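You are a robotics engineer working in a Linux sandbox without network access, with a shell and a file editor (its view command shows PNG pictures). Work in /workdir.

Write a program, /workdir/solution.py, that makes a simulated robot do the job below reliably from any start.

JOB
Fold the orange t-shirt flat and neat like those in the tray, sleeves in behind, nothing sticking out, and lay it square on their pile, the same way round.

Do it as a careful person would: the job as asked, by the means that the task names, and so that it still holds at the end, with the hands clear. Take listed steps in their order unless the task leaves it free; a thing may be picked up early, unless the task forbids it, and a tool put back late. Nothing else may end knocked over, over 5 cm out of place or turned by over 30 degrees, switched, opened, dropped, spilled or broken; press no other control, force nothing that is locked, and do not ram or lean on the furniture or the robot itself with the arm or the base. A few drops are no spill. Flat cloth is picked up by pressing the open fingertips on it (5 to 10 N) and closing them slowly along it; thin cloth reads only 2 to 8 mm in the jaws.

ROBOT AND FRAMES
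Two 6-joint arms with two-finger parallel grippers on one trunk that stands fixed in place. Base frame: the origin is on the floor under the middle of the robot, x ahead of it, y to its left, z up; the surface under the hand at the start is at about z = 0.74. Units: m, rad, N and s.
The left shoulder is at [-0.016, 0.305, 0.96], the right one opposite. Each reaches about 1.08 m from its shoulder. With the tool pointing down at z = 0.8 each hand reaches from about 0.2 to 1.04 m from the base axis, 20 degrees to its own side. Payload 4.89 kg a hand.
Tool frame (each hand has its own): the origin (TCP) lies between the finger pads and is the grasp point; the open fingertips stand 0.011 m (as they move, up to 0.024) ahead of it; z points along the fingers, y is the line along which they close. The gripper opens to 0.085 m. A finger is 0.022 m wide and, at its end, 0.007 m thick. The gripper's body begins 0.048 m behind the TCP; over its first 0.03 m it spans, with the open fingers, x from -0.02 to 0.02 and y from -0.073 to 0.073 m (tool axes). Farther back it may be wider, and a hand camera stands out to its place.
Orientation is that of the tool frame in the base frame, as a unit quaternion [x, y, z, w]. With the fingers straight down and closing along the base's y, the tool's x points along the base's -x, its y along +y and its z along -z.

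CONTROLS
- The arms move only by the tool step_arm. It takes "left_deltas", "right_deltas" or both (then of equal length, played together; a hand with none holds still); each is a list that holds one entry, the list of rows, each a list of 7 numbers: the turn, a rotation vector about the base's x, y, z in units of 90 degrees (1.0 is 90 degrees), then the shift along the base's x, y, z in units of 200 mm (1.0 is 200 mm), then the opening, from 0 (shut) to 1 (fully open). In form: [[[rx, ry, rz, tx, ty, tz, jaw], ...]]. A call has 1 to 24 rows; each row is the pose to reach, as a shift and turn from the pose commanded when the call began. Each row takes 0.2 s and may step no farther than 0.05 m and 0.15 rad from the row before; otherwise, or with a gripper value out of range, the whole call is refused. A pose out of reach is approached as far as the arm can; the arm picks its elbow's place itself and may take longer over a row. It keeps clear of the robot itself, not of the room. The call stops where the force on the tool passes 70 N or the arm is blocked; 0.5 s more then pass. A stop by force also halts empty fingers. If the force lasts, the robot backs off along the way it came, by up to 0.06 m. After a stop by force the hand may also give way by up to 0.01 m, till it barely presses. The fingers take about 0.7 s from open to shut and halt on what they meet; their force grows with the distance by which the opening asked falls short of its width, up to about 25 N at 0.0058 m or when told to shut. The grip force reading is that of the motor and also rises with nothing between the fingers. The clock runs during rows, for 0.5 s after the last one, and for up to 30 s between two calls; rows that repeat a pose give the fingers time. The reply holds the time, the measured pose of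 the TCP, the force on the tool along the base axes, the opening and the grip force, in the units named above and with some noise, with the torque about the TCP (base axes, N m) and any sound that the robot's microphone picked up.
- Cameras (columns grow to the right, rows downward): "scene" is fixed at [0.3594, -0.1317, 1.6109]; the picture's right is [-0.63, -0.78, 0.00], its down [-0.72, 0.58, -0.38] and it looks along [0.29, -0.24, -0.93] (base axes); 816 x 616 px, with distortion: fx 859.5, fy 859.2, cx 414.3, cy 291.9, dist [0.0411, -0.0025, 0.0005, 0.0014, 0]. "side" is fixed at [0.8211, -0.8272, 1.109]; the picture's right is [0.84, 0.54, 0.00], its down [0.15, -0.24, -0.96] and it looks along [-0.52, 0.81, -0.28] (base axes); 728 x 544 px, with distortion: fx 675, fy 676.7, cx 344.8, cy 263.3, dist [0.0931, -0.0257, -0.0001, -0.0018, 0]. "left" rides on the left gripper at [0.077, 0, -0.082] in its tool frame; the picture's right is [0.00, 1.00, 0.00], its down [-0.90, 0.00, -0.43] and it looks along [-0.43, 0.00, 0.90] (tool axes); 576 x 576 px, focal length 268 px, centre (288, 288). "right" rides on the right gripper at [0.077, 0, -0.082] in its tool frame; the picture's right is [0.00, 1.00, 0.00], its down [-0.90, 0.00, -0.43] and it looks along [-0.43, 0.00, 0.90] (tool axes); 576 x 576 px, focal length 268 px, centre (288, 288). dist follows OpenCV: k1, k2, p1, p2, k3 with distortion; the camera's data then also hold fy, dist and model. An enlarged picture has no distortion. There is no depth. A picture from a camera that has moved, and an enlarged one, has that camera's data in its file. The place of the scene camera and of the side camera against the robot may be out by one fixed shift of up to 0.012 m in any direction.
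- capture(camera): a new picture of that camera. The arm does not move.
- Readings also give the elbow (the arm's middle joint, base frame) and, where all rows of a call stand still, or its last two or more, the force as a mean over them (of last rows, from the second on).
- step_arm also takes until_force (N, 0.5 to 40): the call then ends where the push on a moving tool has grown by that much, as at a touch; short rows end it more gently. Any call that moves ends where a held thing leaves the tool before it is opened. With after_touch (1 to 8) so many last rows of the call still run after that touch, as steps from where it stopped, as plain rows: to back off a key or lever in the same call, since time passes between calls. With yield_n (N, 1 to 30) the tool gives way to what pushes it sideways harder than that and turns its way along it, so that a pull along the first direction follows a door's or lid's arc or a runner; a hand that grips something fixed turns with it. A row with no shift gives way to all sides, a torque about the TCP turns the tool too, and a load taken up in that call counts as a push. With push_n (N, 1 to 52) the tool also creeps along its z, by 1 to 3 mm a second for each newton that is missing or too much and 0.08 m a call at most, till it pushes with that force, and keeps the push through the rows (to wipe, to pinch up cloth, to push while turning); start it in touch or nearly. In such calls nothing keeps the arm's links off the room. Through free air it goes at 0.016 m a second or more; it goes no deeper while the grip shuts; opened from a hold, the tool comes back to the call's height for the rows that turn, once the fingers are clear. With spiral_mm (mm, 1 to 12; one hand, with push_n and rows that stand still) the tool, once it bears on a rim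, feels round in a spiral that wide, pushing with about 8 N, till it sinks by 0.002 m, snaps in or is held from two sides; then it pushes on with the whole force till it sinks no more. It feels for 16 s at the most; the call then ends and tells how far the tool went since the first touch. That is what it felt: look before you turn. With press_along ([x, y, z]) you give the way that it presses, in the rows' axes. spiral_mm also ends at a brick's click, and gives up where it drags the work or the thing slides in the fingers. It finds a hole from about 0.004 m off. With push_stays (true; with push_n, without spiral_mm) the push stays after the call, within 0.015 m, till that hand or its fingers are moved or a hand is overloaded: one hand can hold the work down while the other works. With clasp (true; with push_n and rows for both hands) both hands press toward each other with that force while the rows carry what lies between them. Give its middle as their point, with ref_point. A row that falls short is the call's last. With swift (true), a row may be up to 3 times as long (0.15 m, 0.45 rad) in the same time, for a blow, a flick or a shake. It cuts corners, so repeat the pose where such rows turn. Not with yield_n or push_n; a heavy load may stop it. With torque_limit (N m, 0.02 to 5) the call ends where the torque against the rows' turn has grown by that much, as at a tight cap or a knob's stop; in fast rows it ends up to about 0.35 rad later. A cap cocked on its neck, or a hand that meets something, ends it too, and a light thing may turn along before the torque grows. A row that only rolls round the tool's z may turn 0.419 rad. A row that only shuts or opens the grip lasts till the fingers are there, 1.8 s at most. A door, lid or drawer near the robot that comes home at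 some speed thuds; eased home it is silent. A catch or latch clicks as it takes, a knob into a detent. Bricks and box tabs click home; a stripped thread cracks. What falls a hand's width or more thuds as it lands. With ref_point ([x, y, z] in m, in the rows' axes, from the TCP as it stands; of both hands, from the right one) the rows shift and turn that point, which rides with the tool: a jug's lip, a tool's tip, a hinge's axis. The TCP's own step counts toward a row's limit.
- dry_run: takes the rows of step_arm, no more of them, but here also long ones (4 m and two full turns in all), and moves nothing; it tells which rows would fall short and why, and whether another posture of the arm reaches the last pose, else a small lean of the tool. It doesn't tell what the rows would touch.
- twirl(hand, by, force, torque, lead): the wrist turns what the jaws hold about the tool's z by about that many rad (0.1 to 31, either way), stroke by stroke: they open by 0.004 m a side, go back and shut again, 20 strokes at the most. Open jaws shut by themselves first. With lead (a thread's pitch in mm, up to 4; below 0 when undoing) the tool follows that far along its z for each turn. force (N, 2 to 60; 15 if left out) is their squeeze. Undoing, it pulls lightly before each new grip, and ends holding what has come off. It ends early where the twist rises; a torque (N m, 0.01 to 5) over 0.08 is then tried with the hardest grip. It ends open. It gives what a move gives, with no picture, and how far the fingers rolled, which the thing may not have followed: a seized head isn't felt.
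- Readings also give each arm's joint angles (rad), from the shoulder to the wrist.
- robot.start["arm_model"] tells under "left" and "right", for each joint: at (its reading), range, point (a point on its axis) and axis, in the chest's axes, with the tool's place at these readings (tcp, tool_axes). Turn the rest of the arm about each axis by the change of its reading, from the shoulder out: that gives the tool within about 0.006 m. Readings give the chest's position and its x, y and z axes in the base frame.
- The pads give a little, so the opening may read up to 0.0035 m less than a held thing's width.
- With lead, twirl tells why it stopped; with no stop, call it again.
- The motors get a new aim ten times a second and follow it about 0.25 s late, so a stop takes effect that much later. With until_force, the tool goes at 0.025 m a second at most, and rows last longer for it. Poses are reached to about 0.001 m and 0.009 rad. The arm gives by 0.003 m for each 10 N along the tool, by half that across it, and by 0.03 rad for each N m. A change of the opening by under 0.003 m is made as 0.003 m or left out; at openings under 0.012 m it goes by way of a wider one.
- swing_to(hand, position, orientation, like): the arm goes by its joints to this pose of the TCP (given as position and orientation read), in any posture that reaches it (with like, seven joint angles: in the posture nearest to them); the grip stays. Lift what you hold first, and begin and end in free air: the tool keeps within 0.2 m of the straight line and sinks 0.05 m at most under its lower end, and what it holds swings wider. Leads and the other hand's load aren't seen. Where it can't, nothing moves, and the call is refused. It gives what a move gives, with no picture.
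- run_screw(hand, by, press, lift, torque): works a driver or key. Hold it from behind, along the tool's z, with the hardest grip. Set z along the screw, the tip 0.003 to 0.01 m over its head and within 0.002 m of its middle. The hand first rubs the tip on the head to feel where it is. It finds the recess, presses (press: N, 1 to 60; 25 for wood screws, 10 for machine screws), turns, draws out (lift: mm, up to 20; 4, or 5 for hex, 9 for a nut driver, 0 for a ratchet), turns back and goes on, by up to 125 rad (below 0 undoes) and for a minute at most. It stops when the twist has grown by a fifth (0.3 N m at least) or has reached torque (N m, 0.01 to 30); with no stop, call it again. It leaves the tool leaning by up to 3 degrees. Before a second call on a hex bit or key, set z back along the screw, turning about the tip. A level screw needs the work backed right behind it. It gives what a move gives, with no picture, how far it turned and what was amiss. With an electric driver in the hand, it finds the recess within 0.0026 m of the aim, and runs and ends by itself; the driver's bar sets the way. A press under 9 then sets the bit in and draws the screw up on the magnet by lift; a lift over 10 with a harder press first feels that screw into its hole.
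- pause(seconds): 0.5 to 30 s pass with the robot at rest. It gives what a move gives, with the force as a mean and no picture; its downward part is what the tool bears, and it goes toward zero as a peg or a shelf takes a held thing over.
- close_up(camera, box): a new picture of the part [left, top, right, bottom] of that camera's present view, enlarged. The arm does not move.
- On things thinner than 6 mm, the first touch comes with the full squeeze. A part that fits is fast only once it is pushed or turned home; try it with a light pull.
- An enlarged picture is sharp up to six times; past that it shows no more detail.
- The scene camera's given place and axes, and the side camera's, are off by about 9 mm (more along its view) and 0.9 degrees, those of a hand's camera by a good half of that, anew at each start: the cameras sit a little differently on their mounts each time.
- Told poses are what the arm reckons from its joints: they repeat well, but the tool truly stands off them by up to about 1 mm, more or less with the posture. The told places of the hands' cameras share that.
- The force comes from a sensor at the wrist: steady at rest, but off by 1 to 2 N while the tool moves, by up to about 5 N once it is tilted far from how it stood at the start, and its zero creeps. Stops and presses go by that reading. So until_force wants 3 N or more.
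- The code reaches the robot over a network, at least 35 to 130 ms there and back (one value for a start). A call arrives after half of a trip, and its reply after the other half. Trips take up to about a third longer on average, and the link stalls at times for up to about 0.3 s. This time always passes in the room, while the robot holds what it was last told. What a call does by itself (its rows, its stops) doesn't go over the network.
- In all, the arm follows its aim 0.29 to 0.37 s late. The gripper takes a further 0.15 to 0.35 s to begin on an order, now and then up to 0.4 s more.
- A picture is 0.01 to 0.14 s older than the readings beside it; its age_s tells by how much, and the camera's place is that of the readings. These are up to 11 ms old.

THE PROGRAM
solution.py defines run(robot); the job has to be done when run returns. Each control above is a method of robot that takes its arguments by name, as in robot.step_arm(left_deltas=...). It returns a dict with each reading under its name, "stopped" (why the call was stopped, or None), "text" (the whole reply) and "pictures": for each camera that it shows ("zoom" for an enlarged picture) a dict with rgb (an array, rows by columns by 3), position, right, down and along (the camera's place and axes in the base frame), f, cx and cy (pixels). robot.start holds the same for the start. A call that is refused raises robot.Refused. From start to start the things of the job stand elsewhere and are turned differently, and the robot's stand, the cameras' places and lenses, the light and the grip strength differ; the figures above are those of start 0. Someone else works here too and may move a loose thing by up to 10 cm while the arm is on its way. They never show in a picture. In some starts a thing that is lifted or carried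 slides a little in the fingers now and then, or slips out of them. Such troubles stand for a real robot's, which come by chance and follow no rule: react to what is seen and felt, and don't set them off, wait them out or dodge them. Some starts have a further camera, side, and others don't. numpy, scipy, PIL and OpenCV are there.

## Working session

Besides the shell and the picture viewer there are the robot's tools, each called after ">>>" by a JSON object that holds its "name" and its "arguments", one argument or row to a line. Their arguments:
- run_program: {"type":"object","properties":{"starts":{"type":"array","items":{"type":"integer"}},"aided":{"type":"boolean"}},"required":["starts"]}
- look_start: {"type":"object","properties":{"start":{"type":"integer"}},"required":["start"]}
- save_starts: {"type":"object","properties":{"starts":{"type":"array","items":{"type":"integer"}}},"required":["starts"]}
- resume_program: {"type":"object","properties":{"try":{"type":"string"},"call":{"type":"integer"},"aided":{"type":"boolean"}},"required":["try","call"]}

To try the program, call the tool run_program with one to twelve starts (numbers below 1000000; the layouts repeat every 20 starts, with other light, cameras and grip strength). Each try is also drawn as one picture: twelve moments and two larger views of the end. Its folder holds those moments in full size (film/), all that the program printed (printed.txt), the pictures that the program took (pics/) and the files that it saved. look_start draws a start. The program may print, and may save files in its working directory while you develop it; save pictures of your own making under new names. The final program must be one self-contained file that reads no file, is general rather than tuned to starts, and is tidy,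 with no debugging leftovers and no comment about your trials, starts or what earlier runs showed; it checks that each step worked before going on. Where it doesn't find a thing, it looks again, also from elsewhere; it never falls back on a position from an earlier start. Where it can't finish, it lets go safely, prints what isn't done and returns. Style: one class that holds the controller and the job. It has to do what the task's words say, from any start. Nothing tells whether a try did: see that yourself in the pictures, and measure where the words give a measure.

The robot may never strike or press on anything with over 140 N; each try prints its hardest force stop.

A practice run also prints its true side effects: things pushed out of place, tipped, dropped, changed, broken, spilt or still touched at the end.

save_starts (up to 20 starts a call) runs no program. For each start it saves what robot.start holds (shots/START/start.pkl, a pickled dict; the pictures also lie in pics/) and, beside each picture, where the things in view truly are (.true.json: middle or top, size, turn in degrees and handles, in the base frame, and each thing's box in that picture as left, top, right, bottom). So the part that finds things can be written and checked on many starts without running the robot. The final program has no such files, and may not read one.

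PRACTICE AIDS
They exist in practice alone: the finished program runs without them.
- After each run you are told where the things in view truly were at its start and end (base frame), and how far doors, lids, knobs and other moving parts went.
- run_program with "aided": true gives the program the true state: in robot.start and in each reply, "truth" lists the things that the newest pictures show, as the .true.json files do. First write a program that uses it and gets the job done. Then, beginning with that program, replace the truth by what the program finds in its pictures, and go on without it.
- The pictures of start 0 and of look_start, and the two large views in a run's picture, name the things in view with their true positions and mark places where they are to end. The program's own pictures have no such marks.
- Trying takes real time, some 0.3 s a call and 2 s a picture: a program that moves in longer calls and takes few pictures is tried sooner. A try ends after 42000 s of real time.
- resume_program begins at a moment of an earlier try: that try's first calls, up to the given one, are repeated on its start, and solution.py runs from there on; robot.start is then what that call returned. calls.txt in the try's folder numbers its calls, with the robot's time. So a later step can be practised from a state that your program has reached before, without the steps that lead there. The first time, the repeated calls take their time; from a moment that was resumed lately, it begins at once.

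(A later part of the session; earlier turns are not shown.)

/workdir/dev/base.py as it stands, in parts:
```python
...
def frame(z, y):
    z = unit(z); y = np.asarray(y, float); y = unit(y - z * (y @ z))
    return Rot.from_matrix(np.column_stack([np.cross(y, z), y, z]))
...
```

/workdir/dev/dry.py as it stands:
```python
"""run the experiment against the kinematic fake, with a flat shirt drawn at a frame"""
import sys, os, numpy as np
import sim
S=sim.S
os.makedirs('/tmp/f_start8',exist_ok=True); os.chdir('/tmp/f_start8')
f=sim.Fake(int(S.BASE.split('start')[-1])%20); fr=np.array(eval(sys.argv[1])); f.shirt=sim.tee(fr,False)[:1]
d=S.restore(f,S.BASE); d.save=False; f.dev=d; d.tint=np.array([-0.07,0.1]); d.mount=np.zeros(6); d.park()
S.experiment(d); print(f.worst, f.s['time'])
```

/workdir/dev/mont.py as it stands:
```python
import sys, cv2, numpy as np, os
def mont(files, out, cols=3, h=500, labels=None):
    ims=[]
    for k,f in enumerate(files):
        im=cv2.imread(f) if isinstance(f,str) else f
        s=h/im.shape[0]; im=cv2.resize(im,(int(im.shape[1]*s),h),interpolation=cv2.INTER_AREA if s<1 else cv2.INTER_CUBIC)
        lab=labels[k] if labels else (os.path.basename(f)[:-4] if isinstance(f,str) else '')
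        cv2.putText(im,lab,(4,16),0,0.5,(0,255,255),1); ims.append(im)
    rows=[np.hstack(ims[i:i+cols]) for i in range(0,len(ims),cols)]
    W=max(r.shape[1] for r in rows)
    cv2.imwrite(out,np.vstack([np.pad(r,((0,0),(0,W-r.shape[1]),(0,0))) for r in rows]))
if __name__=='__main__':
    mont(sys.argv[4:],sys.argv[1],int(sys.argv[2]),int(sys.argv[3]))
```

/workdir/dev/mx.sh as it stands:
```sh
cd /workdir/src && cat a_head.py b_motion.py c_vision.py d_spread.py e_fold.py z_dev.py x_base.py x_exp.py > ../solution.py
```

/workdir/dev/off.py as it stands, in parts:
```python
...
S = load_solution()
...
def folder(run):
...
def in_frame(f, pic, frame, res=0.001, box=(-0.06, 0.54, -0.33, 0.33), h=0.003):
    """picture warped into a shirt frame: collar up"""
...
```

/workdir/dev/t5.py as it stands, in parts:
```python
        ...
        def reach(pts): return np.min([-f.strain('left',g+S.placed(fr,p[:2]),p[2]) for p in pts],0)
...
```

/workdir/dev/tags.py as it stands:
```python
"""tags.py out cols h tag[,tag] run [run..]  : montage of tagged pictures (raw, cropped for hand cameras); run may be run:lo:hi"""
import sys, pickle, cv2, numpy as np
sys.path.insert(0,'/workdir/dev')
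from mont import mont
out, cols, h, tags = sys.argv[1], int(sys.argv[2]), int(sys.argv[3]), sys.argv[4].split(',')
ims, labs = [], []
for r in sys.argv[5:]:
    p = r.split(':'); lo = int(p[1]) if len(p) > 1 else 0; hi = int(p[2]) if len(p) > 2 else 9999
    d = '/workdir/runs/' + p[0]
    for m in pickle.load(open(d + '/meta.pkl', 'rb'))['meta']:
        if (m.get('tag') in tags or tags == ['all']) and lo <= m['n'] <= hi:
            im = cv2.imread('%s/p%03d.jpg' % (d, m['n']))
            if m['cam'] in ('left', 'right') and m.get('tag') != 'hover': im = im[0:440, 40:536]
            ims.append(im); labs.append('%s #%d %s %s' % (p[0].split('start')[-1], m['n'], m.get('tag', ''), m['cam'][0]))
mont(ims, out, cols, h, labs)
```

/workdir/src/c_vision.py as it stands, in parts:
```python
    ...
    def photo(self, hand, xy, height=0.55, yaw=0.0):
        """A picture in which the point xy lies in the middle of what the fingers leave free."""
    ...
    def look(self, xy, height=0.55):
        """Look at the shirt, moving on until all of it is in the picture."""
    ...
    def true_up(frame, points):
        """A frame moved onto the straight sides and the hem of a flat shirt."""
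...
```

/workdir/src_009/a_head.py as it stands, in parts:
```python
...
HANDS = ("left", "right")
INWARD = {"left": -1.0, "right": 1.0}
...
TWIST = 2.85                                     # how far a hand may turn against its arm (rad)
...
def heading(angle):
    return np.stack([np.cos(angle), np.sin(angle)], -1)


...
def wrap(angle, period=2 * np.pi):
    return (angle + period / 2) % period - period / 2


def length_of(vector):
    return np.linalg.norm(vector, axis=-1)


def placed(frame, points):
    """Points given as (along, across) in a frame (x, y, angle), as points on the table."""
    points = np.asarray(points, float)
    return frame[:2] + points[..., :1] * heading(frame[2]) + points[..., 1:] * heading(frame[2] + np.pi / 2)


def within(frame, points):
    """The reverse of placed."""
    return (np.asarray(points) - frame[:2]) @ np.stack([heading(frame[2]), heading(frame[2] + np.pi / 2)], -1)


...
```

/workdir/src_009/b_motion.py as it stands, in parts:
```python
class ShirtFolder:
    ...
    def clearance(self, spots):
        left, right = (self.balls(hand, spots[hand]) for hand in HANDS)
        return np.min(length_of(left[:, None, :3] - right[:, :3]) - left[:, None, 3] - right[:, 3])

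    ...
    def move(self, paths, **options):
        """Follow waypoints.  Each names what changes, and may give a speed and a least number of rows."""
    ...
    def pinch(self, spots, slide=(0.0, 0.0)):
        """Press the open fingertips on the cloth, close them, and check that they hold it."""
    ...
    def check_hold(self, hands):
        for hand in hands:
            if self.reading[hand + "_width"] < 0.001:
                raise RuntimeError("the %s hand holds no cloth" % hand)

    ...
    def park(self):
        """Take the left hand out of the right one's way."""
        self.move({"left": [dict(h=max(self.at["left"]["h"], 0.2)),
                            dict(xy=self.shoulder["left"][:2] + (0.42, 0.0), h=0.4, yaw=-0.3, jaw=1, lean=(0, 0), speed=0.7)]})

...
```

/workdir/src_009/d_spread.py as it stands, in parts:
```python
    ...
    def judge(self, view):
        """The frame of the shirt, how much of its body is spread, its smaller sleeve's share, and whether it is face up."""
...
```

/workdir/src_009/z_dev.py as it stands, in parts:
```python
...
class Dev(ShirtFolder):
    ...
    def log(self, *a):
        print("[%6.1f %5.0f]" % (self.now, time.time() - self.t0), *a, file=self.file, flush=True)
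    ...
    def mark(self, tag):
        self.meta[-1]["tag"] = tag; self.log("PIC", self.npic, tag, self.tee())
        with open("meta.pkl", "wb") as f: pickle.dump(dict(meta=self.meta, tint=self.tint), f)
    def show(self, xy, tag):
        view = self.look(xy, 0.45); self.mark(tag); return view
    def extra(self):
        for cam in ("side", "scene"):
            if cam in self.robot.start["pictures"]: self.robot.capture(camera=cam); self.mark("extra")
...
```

View /workdir/view/maps.png

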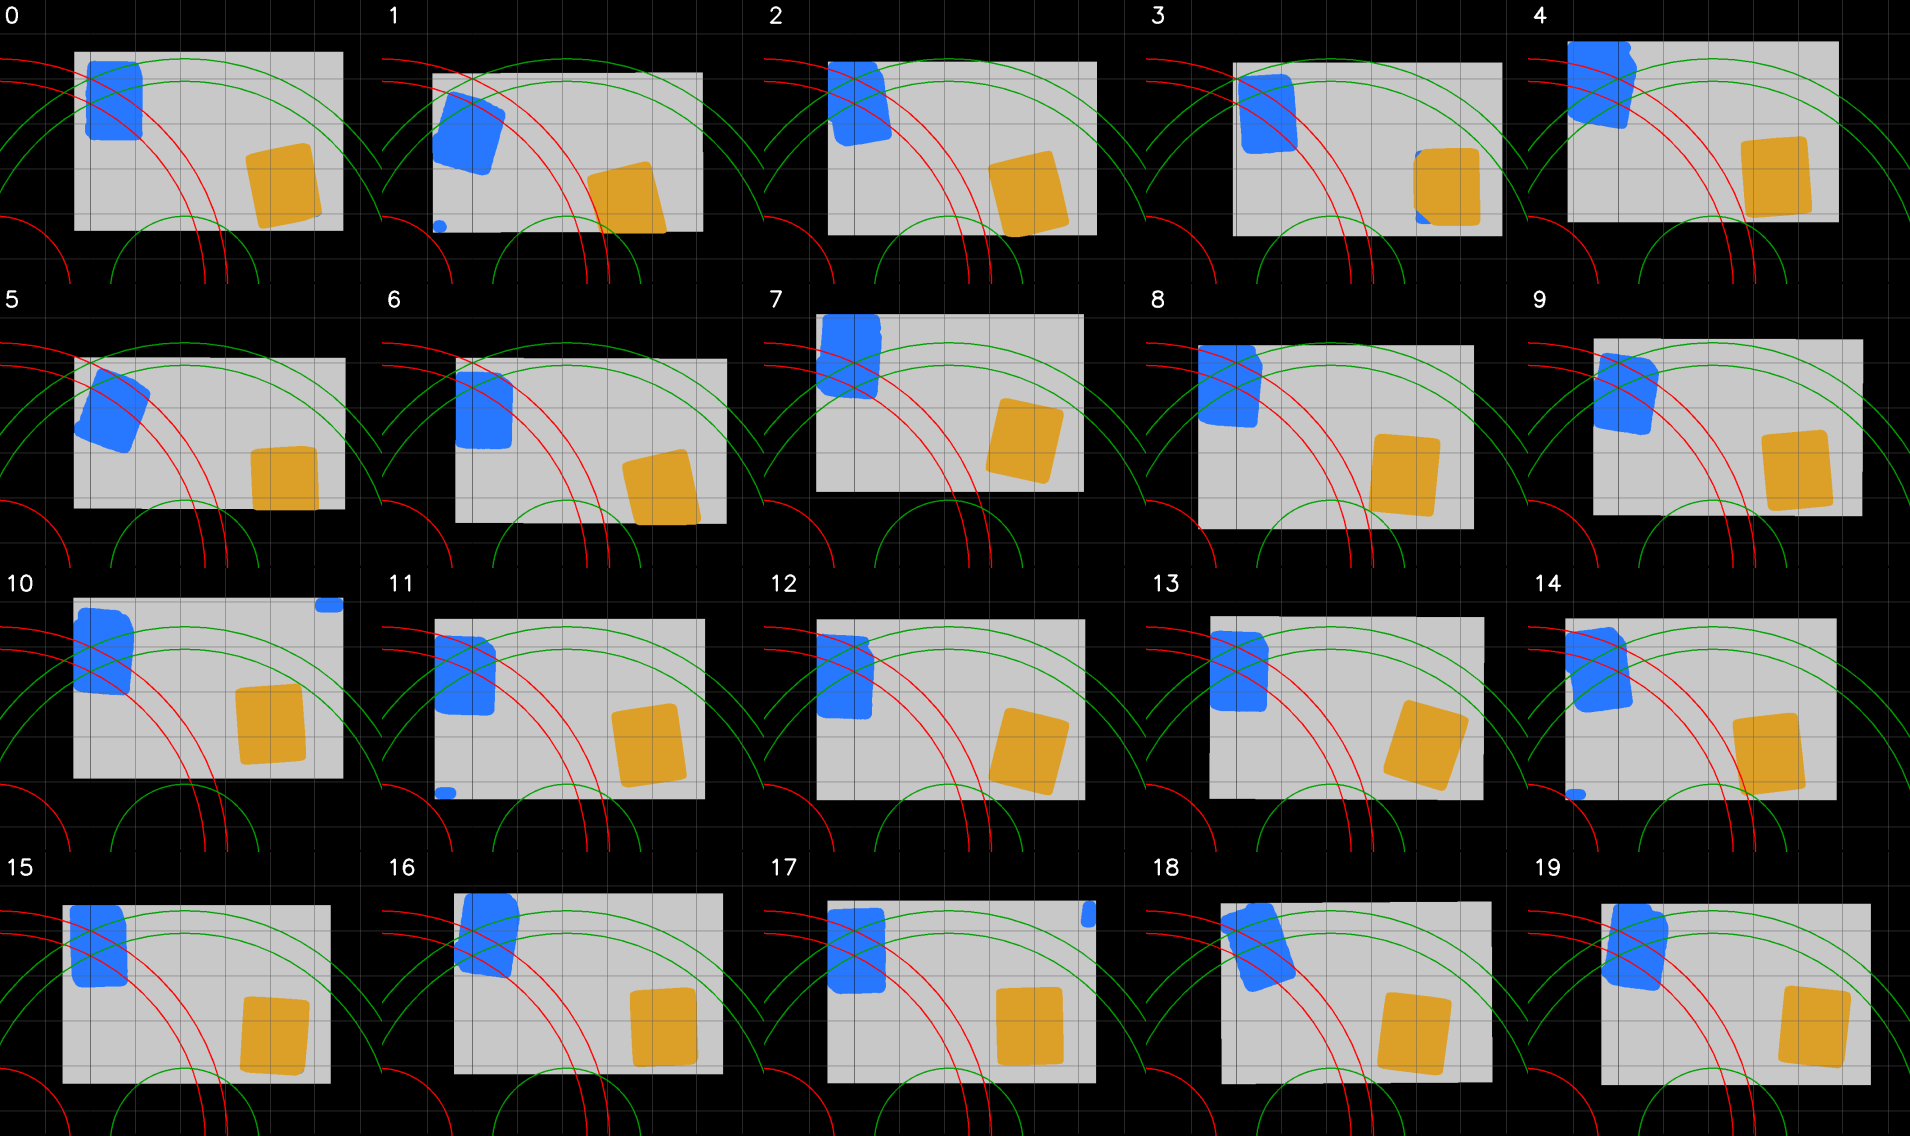

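```bash
cd /workdir; cat >> src/x_base.py <<'E'

def spot_for(d, hand, xy, closing, jaw=0.42, prefer=None, turn=0.0):
    """pinch closing along an angle; camera toward 'prefer' if the wrist allows"""
    pan = d.reach(hand, xy, 0)[0]
    yaws = [pan + wrap(closing + s * np.pi / 2 - pan) for s in (1, -1)]
    ok = [y for y in yaws if abs(y - pan) < TWIST and abs(y + turn - pan) < TWIST] or yaws
    yaw = max(ok, key=lambda y: np.cos(y + np.pi - prefer)) if prefer is not None else min(ok, key=lambda y: abs(y - pan))
    return dict(xy=np.asarray(xy, float), h=0.0, yaw=yaw, jaw=jaw, lean=np.zeros(2))

def off(d, hands, ends, ahead, low, jaw=0.35):
    return {hand: [dict(xy=ends[hand] + 0.002 * ahead, jaw=jaw, rows=3, speed=0.2), dict(xy=ends[hand] + 0.004 * ahead, rows=2, speed=0.2),
                   dict(xy=ends[hand] + 0.03 * ahead, h=low + 0.04, speed=0.15), dict(h=0.14, speed=0.24)] for hand in hands}

def fold_over(d, spots, targets, lean=0.5, land=0.012, rise=0.36, speed=0.2):
    """carry pinched spots in an arc to their targets"""
    ahead = sum(targets[h] - spots[h]["xy"] for h in spots); ahead = ahead / length_of(ahead)
    if len(spots) == 2:
        d.log("gaps %.3f %.3f" % (d.clearance(spots), d.clearance({h: dict(spots[h], xy=targets[h], lean=lean * ahead) for h in spots})))
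    d.pinch(spots)
    low, paths = land + 0.008 * lean, {}
    for hand, spot in spots.items():
        xy, target = spot["xy"], targets[hand]; distance = length_of(target - xy)
        paths[hand] = [dict(xy=xy + share * (target - xy), h=max(low, up * rise * distance + 0.006), speed=speed, lean=share * lean * ahead)
                       for share, up in ((0.12, 0.6), (0.5, 1.0), (0.85, 0.6), (1, 0))]
    d.move({h: p[:2] for h, p in paths.items()}); d.extra()
    rest = off(d, spots, targets, ahead, low)
    d.move({h: p[2:] + rest[h] for h, p in paths.items()})
    if "left" in spots: d.park()

def hang_lay(d, ends, drag, drop, turn, lean=0.5, speed=0.24, land=0.012):
    ahead = heading(drag); travel = 1.12 * drop
    d.move({h: [dict(h=0.1, speed=0.3), dict(xy=ends[h] - travel * ahead, h=drop + 0.03, yaw=d.at[h]["yaw"] + turn, speed=0.4), dict(rows=3)] for h in ends})
    d.check_hold(ends); d.extra()
    low = land + 0.008 * lean; rest = off(d, ends, ends, ahead, low)
    d.move({h: [dict(xy=ends[h] - 0.04 * ahead, h=0.035, speed=speed, lean=0.7 * lean * ahead), dict(xy=ends[h], h=low, speed=0.15, lean=lean * ahead)] + rest[h] for h in ends})
    if "left" in ends: d.park()
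E
cat > src/x_exp.py <<'E'

BASE = "009_start8"
def experiment(d):
    view = d.look(np.array([0.6, -0.3])); frame = d.true_up(d.judge(view)[0], view["points"])
    local = within(frame, view["points"]); H = 0.102
    band = local[abs(local[:, 1] - H) < 0.008, 0]; us = dict(left=band.min() + 0.016, right=band.max() - 0.018)
    axis = np.radians(-82); turn = wrap(axis - frame[2])
    spots = {h: spot_for(d, h, placed(frame, (us[h], H)), frame[2] + np.pi / 2, turn=turn) for h in HANDS}
    d.log("gap", d.clearance(spots), us, spots)
    d.pinch(spots)
    new = np.array([0.47, 0.06, axis])
    ends = {h: placed(new, (us[h] + 0.003 * INWARD[h], -H + 0.018)) for h in HANDS}
    hang_lay(d, ends, axis - np.pi / 2, 0.37, turn)
    view = d.show(placed(new, (0.24, 0.04)), "fold"); d.meta[-1]["frame"] = new
    local = within(new, view["points"])
    near = np.median([local[abs(local[:, 0] - u) < 0.005, 1].min() for u in np.arange(0.05, 0.42, 0.03)])
    line = near + 2 * H; d.log("near edge %.3f" % near)
    corner = local[np.argmax(local[:, 1] - local[:, 0])] + (0.018, -0.02)
    cuff = local[np.argmax(local[:, 1] + 0.3 * local[:, 0])]; cuff = cuff + (-0.005, -0.024)
    d.log("corner", corner, "cuff", cuff)
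    grips = dict(left=corner, right=cuff)
    spots = {h: spot_for(d, h, placed(new, grips[h]), axis + np.pi / 2) for h in HANDS}
    fold_over(d, spots, {h: placed(new, (grips[h][0], 2 * line - grips[h][1] + 0.012)) for h in HANDS})
    view = d.show(placed(new, (0.24, 0.0)), "fold"); d.meta[-1]["frame"] = new
    local = within(new, view["points"]); mid = line - H
    band = local[abs(local[:, 1] - mid) < 0.012, 0]
    spot = spot_for(d, "right", placed(new, (band.max() - 0.02, mid)), axis)
    fold_over(d, {"right": spot}, {"right": placed(new, (band.min() + 0.03, mid))}, land=0.018)
    view = d.show(placed(new, (0.12, 0.0)), "fold"); d.meta[-1]["frame"] = new
E
sh dev/mx.sh; cd dev; python3 dry.py "[0.375,-0.369,0.336]"; grep -v "#\|PIC" /tmp/f_start8/log.txt | cut -c1-250
```

```text
[   3.8     0] JUDGE frame [ 0.374 -0.368  0.337] spread 0.991 sleeves 0.00 up 0 area 0.1594
[   3.8     0] gap 0.04586540101286836 {'left': np.float64(0.016169650896858213), 'right': np.float64(0.43692106148300114)} {'left': {'xy': array([ 0.35602085, -0.2676242 ]), 'h': 0.0, 'yaw': np.float64(0.336478496427315), 'jaw': 0.42, 'lean': array(Traceback (most recent call last):
  File "/workdir/dev/dry.py", line 8, in <module>
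    S.experiment(d); print(f.worst, f.s['time'])
    ~~~~~~~~~~~~^^^
  File "/workdir/solution.py", line 1063, in experiment
    near = np.median([local[abs(local[:, 0] - u) < 0.005, 1].min() for u in np.arange(0.05, 0.42, 0.03)])
                      ~~~~~~~~~~~~~~~~~~~~~~~~~~~~~~~~~~~~~~~~~~^^
    return umr_minimum(a, axis, None, out, keepdims, initial, where)
ValueError: zero-size array to reduction operation minimum which has no identity
```

```bash
cd /workdir; cat >> src/x_base.py <<'E'

def expect(frame, polygon): pass
E
sed -i 's/^S.experiment(d)/def ex(frame, poly): f.shirt=[(S.placed(frame,poly),sim.OR)]\nS.expect=ex\nS.experiment(d)/' dev/dry.py
python3 - <<'E'
s=open('/workdir/src/x_exp.py').read()
s=s.replace("0.37, turn)\n","0.37, turn); expect(new, [(0,-H),(0,.168),(.285,.175),(.277,.215),(.357,.272),(.47,.05),(.455,-H)])\n")
s=s.replace("+ 0.012)) for h in HANDS})\n","+ 0.012)) for h in HANDS}); expect(new, [(0,-H),(0,H),(.46,H),(.46,-H)])\n")
s=s.replace(", us, spots)",")")
open('/workdir/src/x_exp.py','w').write(s)
E
sh dev/mx.sh; cd dev; python3 dry.py "[0.375,-0.369,0.336]"; grep -v "#\|PIC" /tmp/f_start8/log.txt | cut -c1-250
```

```text
{('gap', 'start'): -0.005} 53.8
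[   3.8     0] JUDGE frame [ 0.374 -0.368  0.337] spread 0.991 sleeves 0.00 up 0 area 0.1594
[   3.8     0] gap 0.04586540101286836
[  23.6     0] near edge -0.103
[  23.6     0] corner [0.0173363  0.14772465] cuff [0.35218176 0.24692655]
[  23.6     0] gaps 0.184 0.179
```

>>> {"name": "resume_program", "arguments": {
  "try": "009_start8",
  "call": 166,
  "aided": true
}}

```text
start 8: the program ran to its end; ended at 313 s after 36 calls; force stops 0; side effects: none; picture: runs/013_start8/film.png
truly, at the start (base frame, m): orange t-shirt middle [0.529, -0.31, 0.775], its own corners (two of the hem, then the upper outer ends) [[0.448, -0.305, 0.742], [0.524, -0.287, 0.741], [0.546, -0.408, 0.741], [0.468, -0.237, 0.743]], the middle of its top edge [0.62, -0.363, 0.741], 17% lying open; folded club shirt middle [0.507, -0.724, 0.776], turned -93.0 degrees; folded club shirt middle [0.505, -0.736, 0.755], turned -96.0 degrees; shirt tray middle [0.506, -0.731, 0.747], turned -95.0 degrees
truly, at the end (base frame, m): orange t-shirt middle [0.503, -0.079, 0.757], its own corners (two of the hem, then the upper outer ends) [[0.517, 0.068, 0.758], [0.454, 0.056, 0.753], [0.55, -0.102, 0.756], [0.501, -0.12, 0.745]], the middle of its top edge [0.481, -0.008, 0.764], 26% lying open
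```

```bash
cd /workdir; R=$(ls runs | tail -1); echo $R; grep -v PIC runs/$R/log.txt | cut -c1-200 | tail -50; python3 dev/tags.py view/a.png 4 450 extra,judge,fold $R
```

```text
013_start8
[ 257.2     2]   #1 right_d,swift rows 3 dt 2.4  | r [0.599, -0.3, 1.314] w0.0851 F[0.1, -1.2, 1.2]
[ 257.2     3] JUDGE frame [ 0.375 -0.371  0.356] spread 0.979 sleeves 0.01 up 0 area 0.1632
[ 257.2     3] gap 0.045549814476096975
[ 260.0     5]   #3 left_de,right_d,swift rows 9 dt 2.8  | l [0.354, -0.272, 0.904] w0.0358 F[0.3, 0.3, 0.4] | r [0.743, -0.13, 0.918] w0.0358 F[-0.6, -1.2, 0.7]
[ 262.0    18]   #6 left_de,right_d rows 5 dt 2.0  | l [0.355, -0.272, 0.767] w0.0358 F[0.2, 0.0, 0.3] | r [0.744, -0.129, 0.766] w0.0358 F[-0.8, -0.8, 1.5]
[ 265.1    61]   #7 left_de,right_d,push_n,press_a rows 9 dt 3.1  | l [0.356, -0.272, 0.767] w0.0048 F[1.7, 0.1, 6.4] | r [0.744, -0.129, 0.766] w0.0032 F[1.0, -1.1, 5.8]
[ 268.6   122]   #8 left_de,right_d,swift rows 14 dt 3.5  | l [0.796, 0.094, 1.161] w0.0045 F[0.9, -0.6, -0.1] | r [0.856, -0.33, 1.16] w0.0032 F[-0.7, 0.2, -0.2]
[ 275.0   217]   #11 left_de,right_d rows 23 dt 6.4  | l [0.348, 0.029, 0.898] w0.0304 F[2.2, 1.6, 0.0] | r [0.411, -0.395, 0.899] w0.0291 F[0.0, -1.7, 0.9]
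[ 276.7   219]   #12 left_de,swift rows 5 dt 1.7  | l [0.479, 0.419, 1.164] w0.0851 F[0.5, 0.4, -0.3]
[ 278.8   220]   #13 right_d,swift rows 6 dt 2.1  | r [0.553, -0.172, 1.214] w0.0851 F[-0.3, -0.3, 1.1]
[ 278.8   221] near edge -0.095
[ 278.8   221] corner [0.01448861 0.15620349] cuff [0.36097105 0.23761267]
[ 278.8   221] gaps 0.189 0.186
[ 281.6   223]   #15 left_de,right_d,swift rows 6 dt 2.8  | l [0.626, 0.066, 0.904] w0.0358 F[0.2, 0.0, 0.0] | r [0.755, -0.264, 0.904] w0.0352 F[0.2, -1.7, 1.3]
[ 284.4   250]   #18 left_de,right_d rows 5 dt 2.8  | l [0.626, 0.067, 0.767] w0.0358 F[0.2, 0.1, 0.6] | r [0.756, -0.265, 0.768] w0.0352 F[-0.1, -1.1, 1.2]
[ 286.9   307]   #19 left_de,right_d,push_n,press_a rows 9 dt 2.5  | l [0.626, 0.066, 0.766] w0.0038 F[0.0, -1.0, 6.1] | r [0.756, -0.265, 0.766] w0.0032 F[-0.6, -2.1, 7.5]
[ 288.6   352]   #20 left_de,right_d rows 5 dt 1.7  | l [0.58, 0.062, 0.796] w0.0035 F[1.8, 0.6, 0.3] | r [0.627, -0.282, 0.854] w0.0032 F[0.4, -0.8, 1.1]
[ 293.2   445]   #23 left_de,right_d rows 14 dt 4.6  | l [0.503, 0.05, 0.901] w0.0294 F[2.6, 1.5, -0.3] | r [0.472, -0.304, 0.902] w0.0304 F[-0.4, -0.3, 1.1]
[ 294.9   446]   #24 left_de,swift rows 5 dt 1.7  | l [0.479, 0.42, 1.164] w0.0851 F[0.3, 0.2, 0.3]
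[ 297.0   448]   #25 right_d,swift rows 6 dt 2.1  | r [0.514, -0.178, 1.213] w0.0851 F[-0.5, -0.5, 0.4]
[ 298.8   450]   #27 right_d,swift rows 5 dt 1.8  | r [0.539, -0.385, 0.904] w0.0358 F[0.3, -1.0, 1.0]
[ 300.6   460]   #29 right_d rows 5 dt 1.8  | r [0.539, -0.385, 0.766] w0.0358 F[0.1, -0.9, 1.9]
[ 303.1   506]   #30 right_d,push_n,press_a rows 9 dt 2.5  | r [0.54, -0.384, 0.766] w0.0058 F[1.4, -1.0, 6.1]
[ 305.6   556]   #31 right_d rows 8 dt 2.5  | r [0.508, -0.171, 0.918] w0.0019 F[0.7, -1.0, 0.8]
[ 310.7   643]   #34 right_d rows 17 dt 5.1  | r [0.475, 0.073, 0.902] w0.0301 F[1.1, -0.1, -0.3]
[ 312.4   645]   #35 right_d,swift rows 5 dt 1.7  | r [0.497, -0.059, 1.213] w0.0851 F[-0.8, -0.5, 0.8]
```

View /workdir/view/a.png

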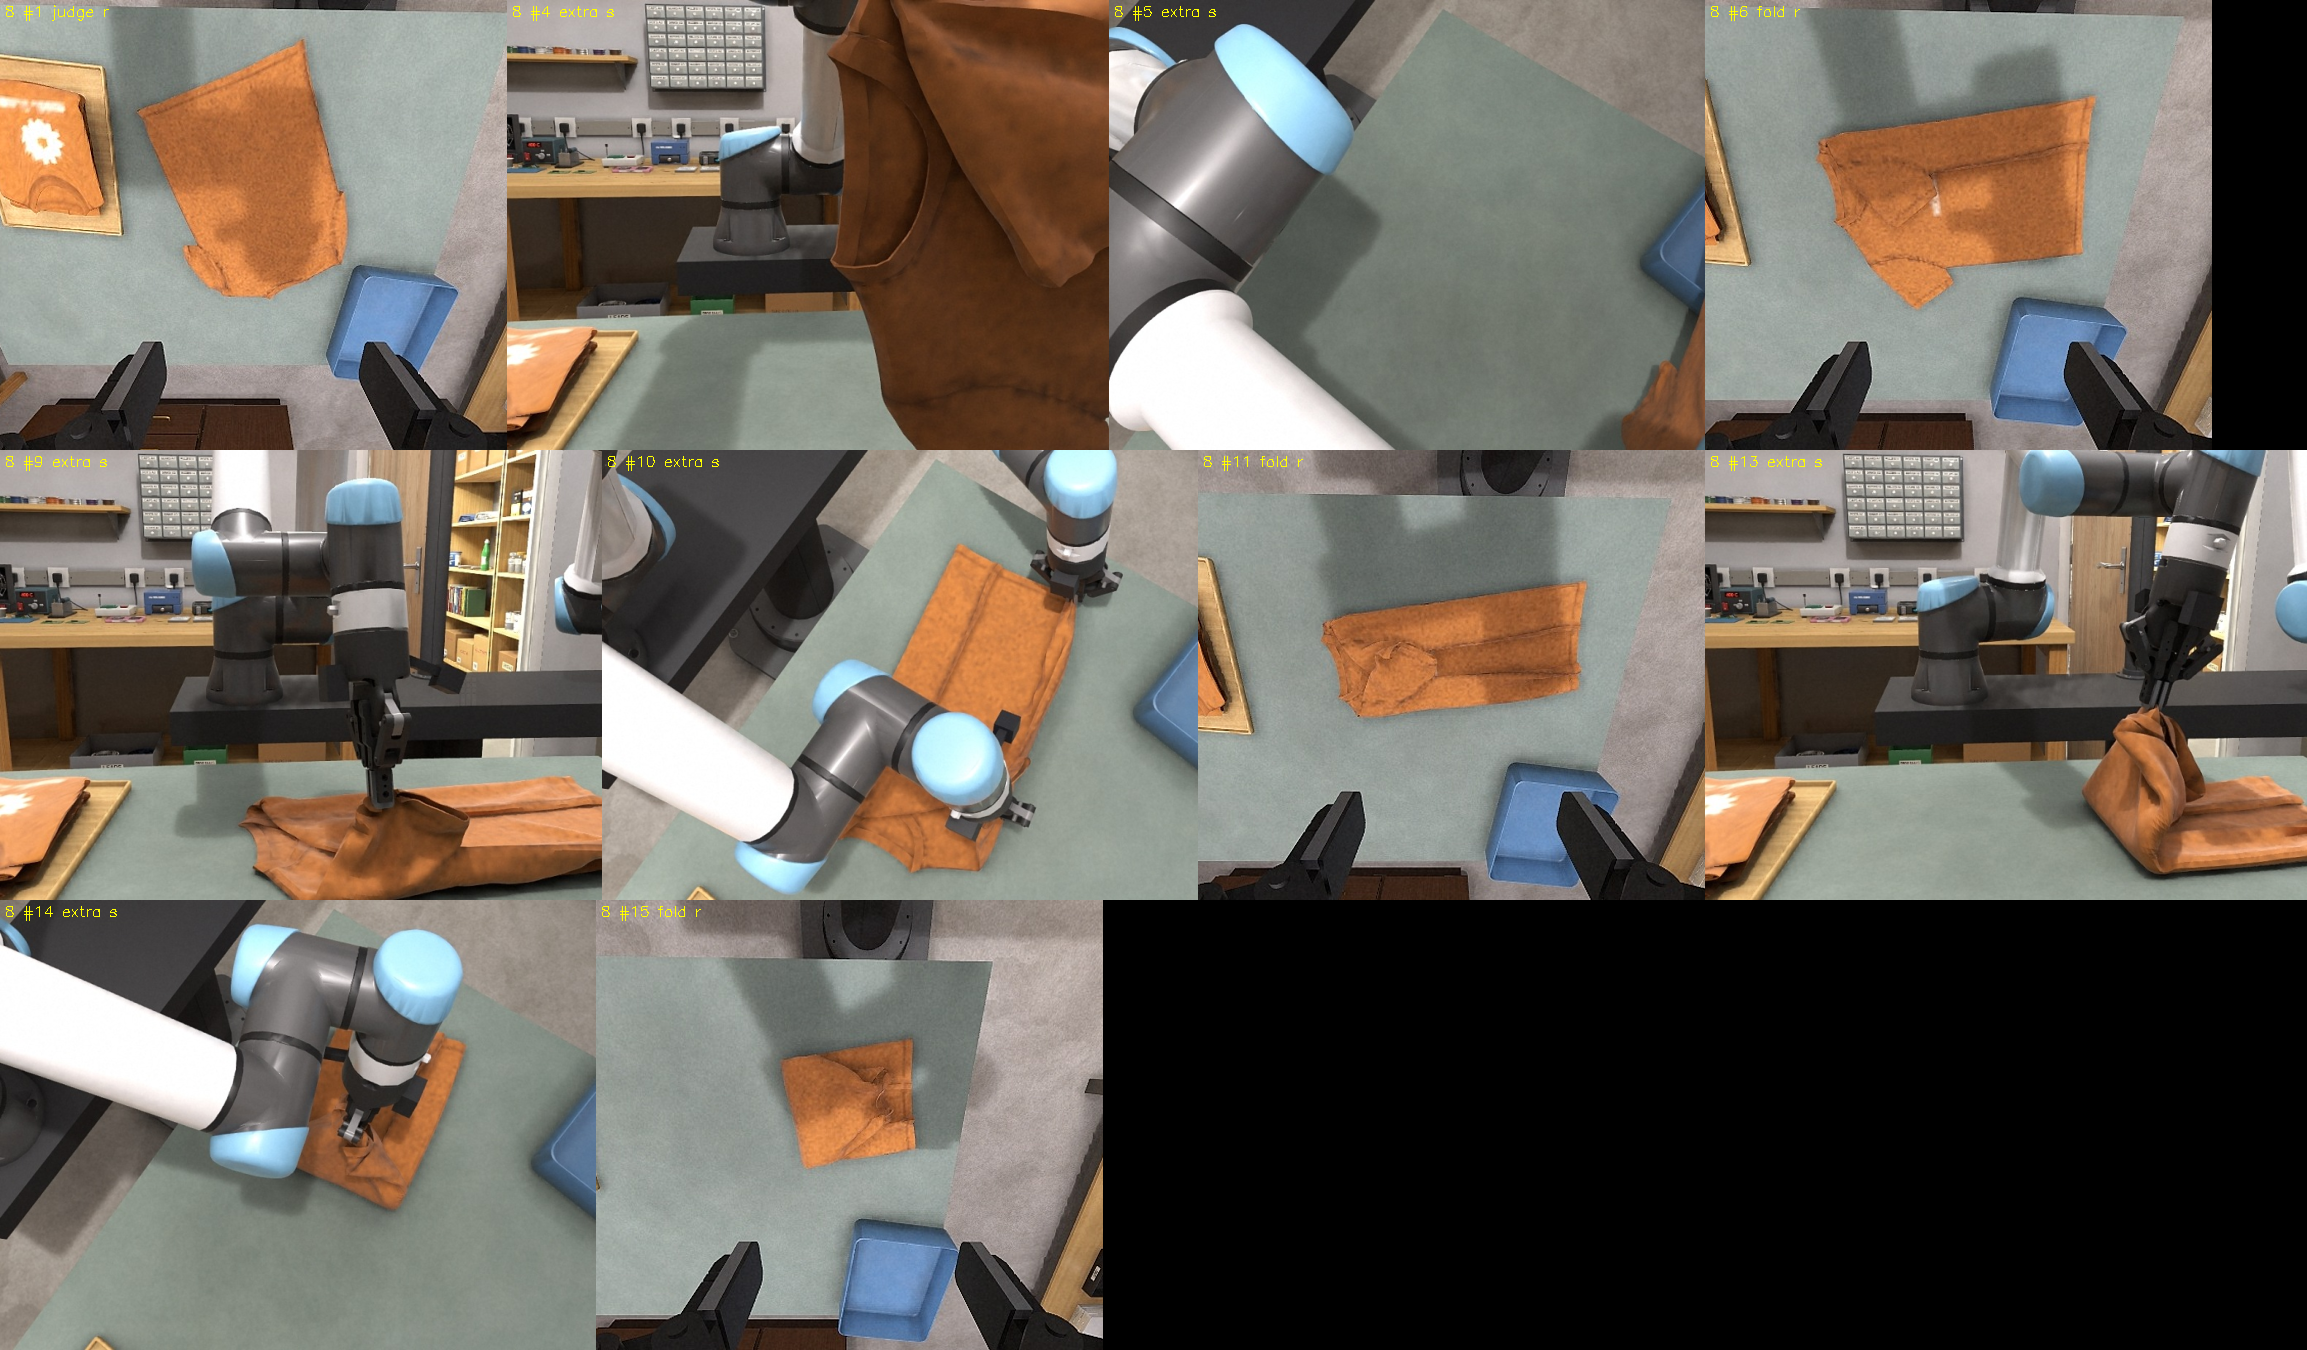

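```bash
cd /workdir
cat > dev/fr.py <<'E'
"""python3 dev/fr.py out run:n[,n..] ... : pictures warped into their logged frame (or the map, centred on the cloth)"""
import sys; from off import *
ims=[]
for a in sys.argv[2:]:
    run,ns=a.split(':'); f=folder(run)
    for n in map(int,ns.split(',')):
        p=f.pic(n); fr=p.get('frame'); fr=p['judge'][0] if fr is None else fr
        im,to=in_frame(f,p,np.array(fr),res=0.0008,box=p.get('box',(-0.06,0.52,-0.2,0.28)),h=p.get('level',0.006))
        for u in np.arange(-0.2,0.6,0.1):
            for v in np.arange(-0.3,0.31,0.1): cv2.drawMarker(im,tuple(int(x) for x in to((u,v))),(255,0,0),cv2.MARKER_CROSS,8,1)
        cv2.putText(im,'%s #%d'%(run[:3],n),(5,20),0,0.6,(0,255,255),2); ims.append(im)
H=max(i.shape[0] for i in ims); cv2.imwrite(sys.argv[1],np.hstack([np.pad(i,((0,H-i.shape[0]),(0,0),(0,0))) for i in ims]))
E
python3 dev/fr.py view/a.png 013_start8:6,11,15; tail -40 runs/013_start8/calls.txt | head -40 | tr '\n' ';'
```

```text
163 251.4 s capture;164 253.2 s step_arm;165 253.3 s capture;166 254.8 s step_arm;167 257.2 s step_arm;168 257.3 s capture;169 260.0 s step_arm;170 260.1 s capture;171 260.2 s capture;172 262.0 s step_arm;173 265.1 s step_arm;174 268.6 s step_arm;175 268.7 s capture;176 268.8 s capture;177 275.0 s step_arm;178 276.7 s step_arm;179 278.8 s step_arm;180 278.8 s capture;181 281.6 s step_arm;182 281.7 s capture;183 281.8 s capture;184 284.4 s step_arm;185 286.9 s step_arm;186 288.6 s step_arm;187 288.7 s capture;188 288.8 s capture;189 293.2 s step_arm;190 294.9 s step_arm;191 297.0 s step_arm;192 297.1 s capture;193 298.8 s step_arm;194 298.9 s capture;195 300.6 s step_arm;196 303.1 s step_arm;197 305.6 s step_arm;198 305.7 s capture;199 305.7 s capture;200 310.7 s step_arm;201 312.4 s step_arm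;202 312.5 s capture;
```

View /workdir/view/a.png

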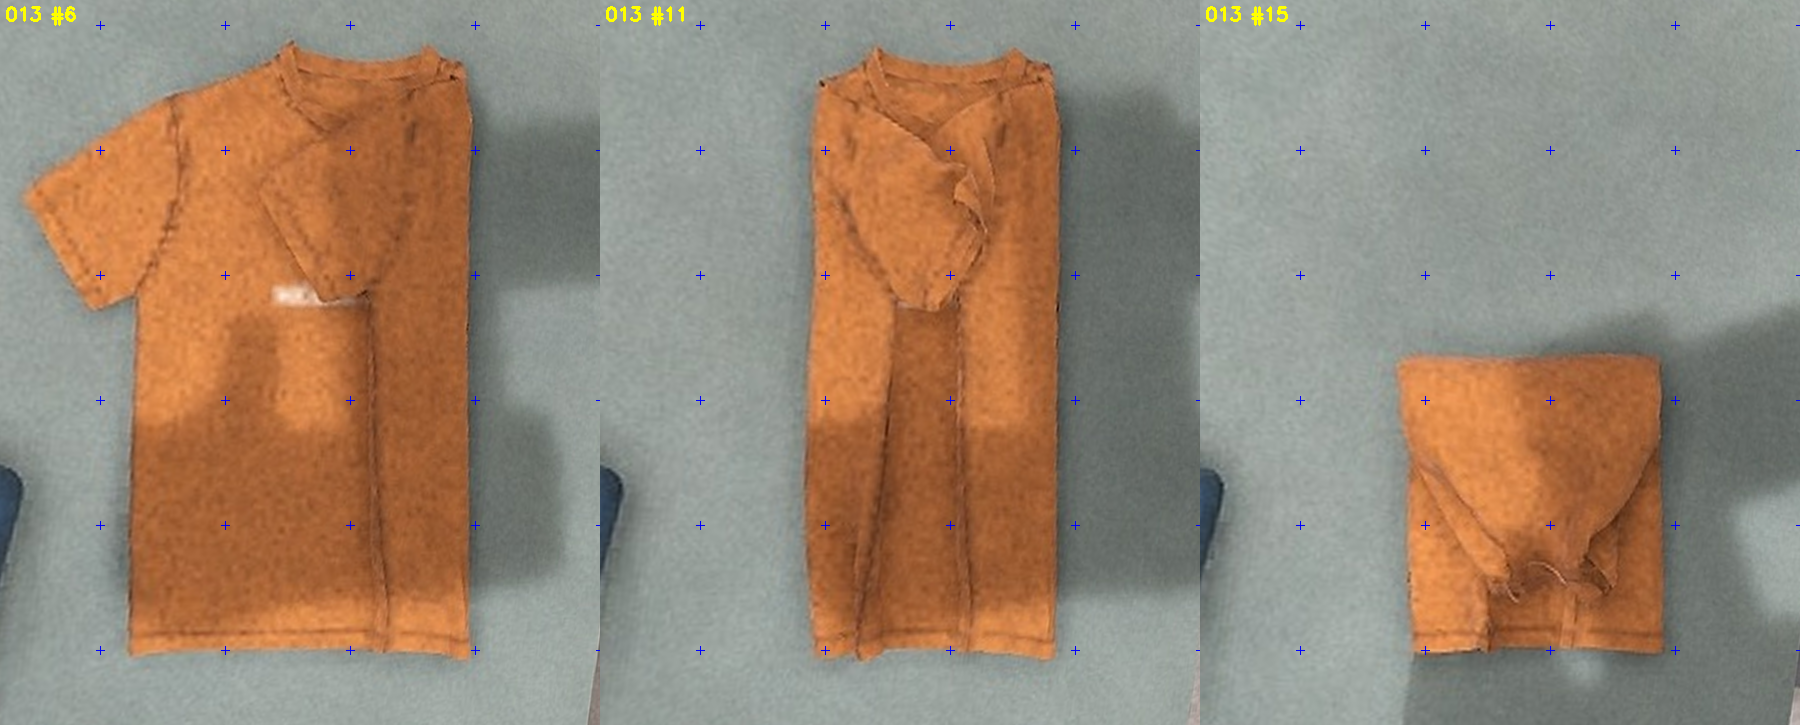

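```bash
cd /workdir/dev; cat > t6.py <<'E'
from off import *
f=folder('013_start8'); H=S.HANDS
def gap(mid,line,sep,lean,fwd=0,cams=(0,0),h=0.0):
    sp={}
    for hand,c in zip(H,cams):
        out=line if hand=='left' else line+np.pi
        xy=np.array(mid)+sep/2*S.heading(out); pan=f.reach(hand,xy,0)[0]
        yaw=pan+S.wrap(out+np.pi+c*np.pi-pan)
        sp[hand]=dict(xy=xy,h=h,yaw=yaw,lean=lean*S.heading(out)+fwd*S.heading(line+np.pi/2))
    return f.clearance(sp), max(abs(sp[x]['yaw']-f.reach(x,sp[x]['xy'],0)[0]) for x in H)
np.set_printoptions(linewidth=200)
for mid in ((0.53,-0.37),(0.5,-0.15),(0.47,0.05),(0.7,-0.25),(0.38,-0.1)):
    print(mid)
    for lean in (0,0.15,0.3):
        print('  lean',lean,' '.join('%d:%3.0f%s'%(a,100*gap(mid,np.radians(a),0.16,lean)[0],'*' if gap(mid,np.radians(a),0.16,lean)[1]>2.85 else ' ') for a in range(-20,141,10)))
E
python3 t6.py
```

```text
(0.53, -0.37)
  lean 0 -20: -3  -10: -1  0:  1  10:  3  20:  4  30:  5  40:  5  50:  5  60:  5  70:  5  80:  5  90:  5  100:  3  110:  2  120:  0  130: -1  140: -2 
  lean 0.15 -20:  0  -10:  4  0:  6  10:  6  20:  7  30:  7  40:  7  50:  7  60:  7  70:  7  80:  7  90:  7  100:  7  110:  7  120:  7  130:  6  140:  5 
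  lean 0.3 -20:  3  -10:  6  0:  7  10:  8  20:  8  30:  9  40:  9  50:  9  60:  9  70:  9  80:  9  90:  9  100:  9  110:  9  120:  9  130:  9  140:  9 
(0.5, -0.15)
  lean 0 -20: -3  -10: -2  0: -0  10:  1  20:  3  30:  4  40:  5  50:  5  60:  5  70:  5  80:  5  90:  5  100:  5  110:  5  120:  4  130:  3  140:  2 
  lean 0.15 -20:  4  -10:  5  0:  6  10:  7  20:  7  30:  7  40:  7  50:  7  60:  7  70:  7  80:  7  90:  7  100:  7  110:  7  120:  7  130:  7  140:  7 
  lean 0.3 -20:  9  -10:  9  0:  9  10:  9  20:  9  30:  9  40:  9  50:  9  60:  9  70:  9  80:  9  90:  9  100:  9  110:  9  120:  9  130:  9  140:  9 
(0.47, 0.05)
  lean 0 -20: -4* -10: -4* 0: -2  10: -1  20:  0  30:  2  40:  3  50:  5  60:  5  70:  5  80:  5  90:  5  100:  5  110:  5  120:  5  130:  5  140:  4 
  lean 0.15 -20:  4* -10:  4* 0:  5  10:  6  20:  7  30:  7  40:  7  50:  7  60:  7  70:  7  80:  7  90:  7  100:  7  110:  7  120:  7  130:  7  140:  7 
  lean 0.3 -20:  9* -10:  9* 0:  9  10:  9  20:  9  30:  9  40:  9  50:  9  60:  9  70:  9  80:  9  90:  9  100:  9  110:  9  120:  9  130:  9  140:  9 
(0.7, -0.25)
  lean 0 -20: -6* -10: -3  0: -1  10:  1  20:  3  30:  4  40:  4  50:  5  60:  5  70:  5  80:  5  90:  5  100:  5  110:  4  120:  3  130:  1  140: -0 
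  lean 0.15 -20: -4* -10: -0  0:  3  10:  5  20:  6  30:  6  40:  7  50:  7  60:  7  70:  7  80:  7  90:  7  100:  7  110:  7  120:  7  130:  7  140:  7 
  lean 0.3 -20: -2* -10:  2  0:  6  10:  7  20:  8  30:  8  40:  9  50:  9  60:  9  70:  9  80:  9  90:  9  100:  9  110:  9  120:  9  130:  9  140:  9 
(0.38, -0.1)
  lean 0 -20: -3  -10: -1  0:  0  10:  2  20:  3  30:  4  40:  5  50:  5  60:  5  70:  5  80:  5  90:  5  100:  5  110:  5  120:  5  130:  4  140:  3 
  lean 0.15 -20:  5  -10:  6  0:  7  10:  7  20:  7  30:  7  40:  7  50:  7  60:  7  70:  7  80:  7  90:  7  100:  7  110:  7  120:  7  130:  7  140:  7 
  lean 0.3 -20:  9  -10:  9  0:  9  10:  9  20:  9  30:  9  40:  9  50:  9  60:  9  70:  9  80:  9  90:  9  100:  9  110:  9  120:  9  130:  9  140:  9 
```

```bash
cd /workdir; python3 - <<'E'
s=open('src/x_base.py').read()
s=s.replace("lean=share * lean * ahead)\n","lean=spot['lean'] + share * lean * ahead)\n").replace("lean=lean * ahead) for h in spots})))","lean=spots[h]['lean'] + lean * ahead) for h in spots})))")
open('src/x_base.py','w').write(s)
E
cat > src/x_exp.py <<'E'

BASE = "009_start8"
def experiment(d):
    new = np.array([0.47, 0.06, np.radians(-82)]); axis = new[2]
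    view = d.show(placed(new, (0.24, 0.0)), "fold"); d.meta[-1]["frame"] = new
    local = within(new, view["points"])
    def sides(u): band = local[abs(local[:, 0] - u) < 0.01, 1]; return band.max(), band.min()
    top, hem = sides(0.42), sides(0.04); hem_u = np.median([local[abs(local[:, 1] - v) < 0.005, 0].min() for v in (-0.06, -0.03, 0, 0.03, 0.06)])
    spots, targets = {}, {}
    for hand, k, s in (("left", 0, 1), ("right", 1, -1)):
        v = top[k] - s * 0.02; u = local[abs(local[:, 1] - v) < 0.008, 0].max() - 0.024
        spots[hand] = dict(spot_for(d, hand, placed(new, (u, v)), axis, prefer=axis + s * np.pi / 2), lean=0.2 * heading(axis + s * np.pi / 2))
        targets[hand] = placed(new, (hem_u + local[:, 0].max() - u + 0.005, np.mean(hem) + v - np.mean(top)))
        d.log(hand, u, v, within(new, targets[hand]))
    fold_over(d, spots, targets, land=0.02, lean=0.6)
    view = d.show(placed(new, (0.12, 0.0)), "fold"); d.meta[-1]["frame"] = new
    d.photo("right", placed(new, (0.12, 0.0)), 0.2); d.mark("fold"); d.meta[-1]["frame"] = new; d.extra()
E
sh dev/mx.sh; cd dev; sed -i 's/f.shirt=sim.tee(fr,False)\[:1\]/f.shirt=sim.tee(fr,False)[:1] if len(sys.argv)<3 else [(S.placed(fr,eval(sys.argv[2])),sim.OR)]/' dry.py; python3 dry.py "[0.47,0.06,-1.431]" "[(0,-.095),(0,.11),(.46,.11),(.485,.05),(.485,-.05),(.46,-.095)]"; grep -v "#\|PIC" /tmp/f_start8/log.txt | cut -c1-250
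```

```text
{} 23.400000000000002
[   3.8     0] left 0.4464576683526828 0.08986075655879742 [0.04457661 0.08998398]
[   3.8     0] right 0.4510503267940337 -0.0757724300894447 [ 0.03998395 -0.07564921]
[   3.8     0] gaps 0.070 0.067
```

>>> {"name": "resume_program", "arguments": {
  "try": "013_start8",
  "call": 192,
  "aided": true
}}

```text
start 8: the program ran to its end; ended at 327 s after 18 calls; force stops 0; side effects: none; picture: runs/014_start8/film.png
truly, at the start (base frame, m): orange t-shirt middle [0.529, -0.31, 0.775], its own corners (two of the hem, then the upper outer ends) [[0.448, -0.305, 0.742], [0.524, -0.287, 0.741], [0.546, -0.408, 0.741], [0.468, -0.237, 0.743]], the middle of its top edge [0.62, -0.363, 0.741], 17% lying open; folded club shirt middle [0.507, -0.724, 0.776], turned -93.0 degrees; folded club shirt middle [0.505, -0.736, 0.755], turned -96.0 degrees; shirt tray middle [0.506, -0.731, 0.747], turned -95.0 degrees
truly, at the end (base frame, m): orange t-shirt middle [0.497, -0.065, 0.754], its own corners (two of the hem, then the upper outer ends) [[0.54, 0.07, 0.762], [0.455, 0.059, 0.753], [0.479, -0.084, 0.747], [0.513, -0.098, 0.747]], the middle of its top edge [0.472, 0.031, 0.747], 27% lying open; wash tub middle [0.909, 0.049, 0.782], turned -98.0 degrees
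```

```bash
cd /workdir; R=$(ls runs | tail -1); echo $R; grep -v PIC runs/$R/log.txt | cut -c1-200 | tail -50; python3 dev/tags.py view/a.png 4 450 extra,judge,fold $R
```

```text
014_start8
[ 298.6     1]   #1 right_d,swift rows 3 dt 1.5  | r [0.514, -0.178, 1.213] w0.0851 F[-0.5, -0.3, 0.5]
[ 298.6     1] left 0.4402377137383132 0.09013910276071756 [0.04497274 0.09324919]
[ 298.6     1] right 0.4521637116017142 -0.06843909066739462 [ 0.03304674 -0.06532901]
[ 298.6     1] gaps 0.065 0.059
[ 302.3     3]   #3 left_de,right_d,swift rows 10 dt 3.7  | l [0.619, -0.355, 0.903] w0.0358 F[0.7, 0.7, -0.2] | r [0.46, -0.398, 0.903] w0.0358 F[0.3, -0.8, 1.3]
[ 304.4    10]   #6 left_de,right_d rows 5 dt 2.1  | l [0.62, -0.356, 0.773] w0.0358 F[-0.6, 0.8, 5.0] | r [0.461, -0.397, 0.769] w0.0358 F[-0.2, -1.5, 2.5]
[ 307.6    41]   #7 left_de,right_d,push_n,press_a rows 9 dt 3.2  | l [0.619, -0.356, 0.769] w0.0019 F[-0.6, 0.5, 6.0] | r [0.46, -0.397, 0.769] w0.0064 F[0.0, 0.7, 7.7]
[ 310.7    83]   #8 left_de,right_d rows 8 dt 3.1  | l [0.598, -0.16, 0.907] w0.0016 F[-0.3, 0.3, -0.3] | r [0.432, -0.184, 0.917] w0.0045 F[0.7, -0.3, 0.5]
[ 320.5   173]   #11 left_de,right_d rows 17 dt 9.8  | l [0.567, 0.072, 0.898] w0.0294 F[-0.4, 1.1, -1.3] | r [0.399, 0.061, 0.9] w0.0294 F[1.5, 0.6, 0.1]
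[ 323.0   174]   #12 left_de,swift rows 8 dt 2.5  | l [0.48, 0.42, 1.164] w0.0851 F[0.3, -0.1, 0.0]
[ 324.7   175]   #13 right_d,swift rows 5 dt 1.7  | r [0.497, -0.059, 1.213] w0.0851 F[0.3, -0.8, 0.5]
[ 326.3   177]   #15 right_d,swift rows 4 dt 1.6  | r [0.527, -0.059, 0.964] w0.0851 F[-0.1, -1.6, 1.1]
```

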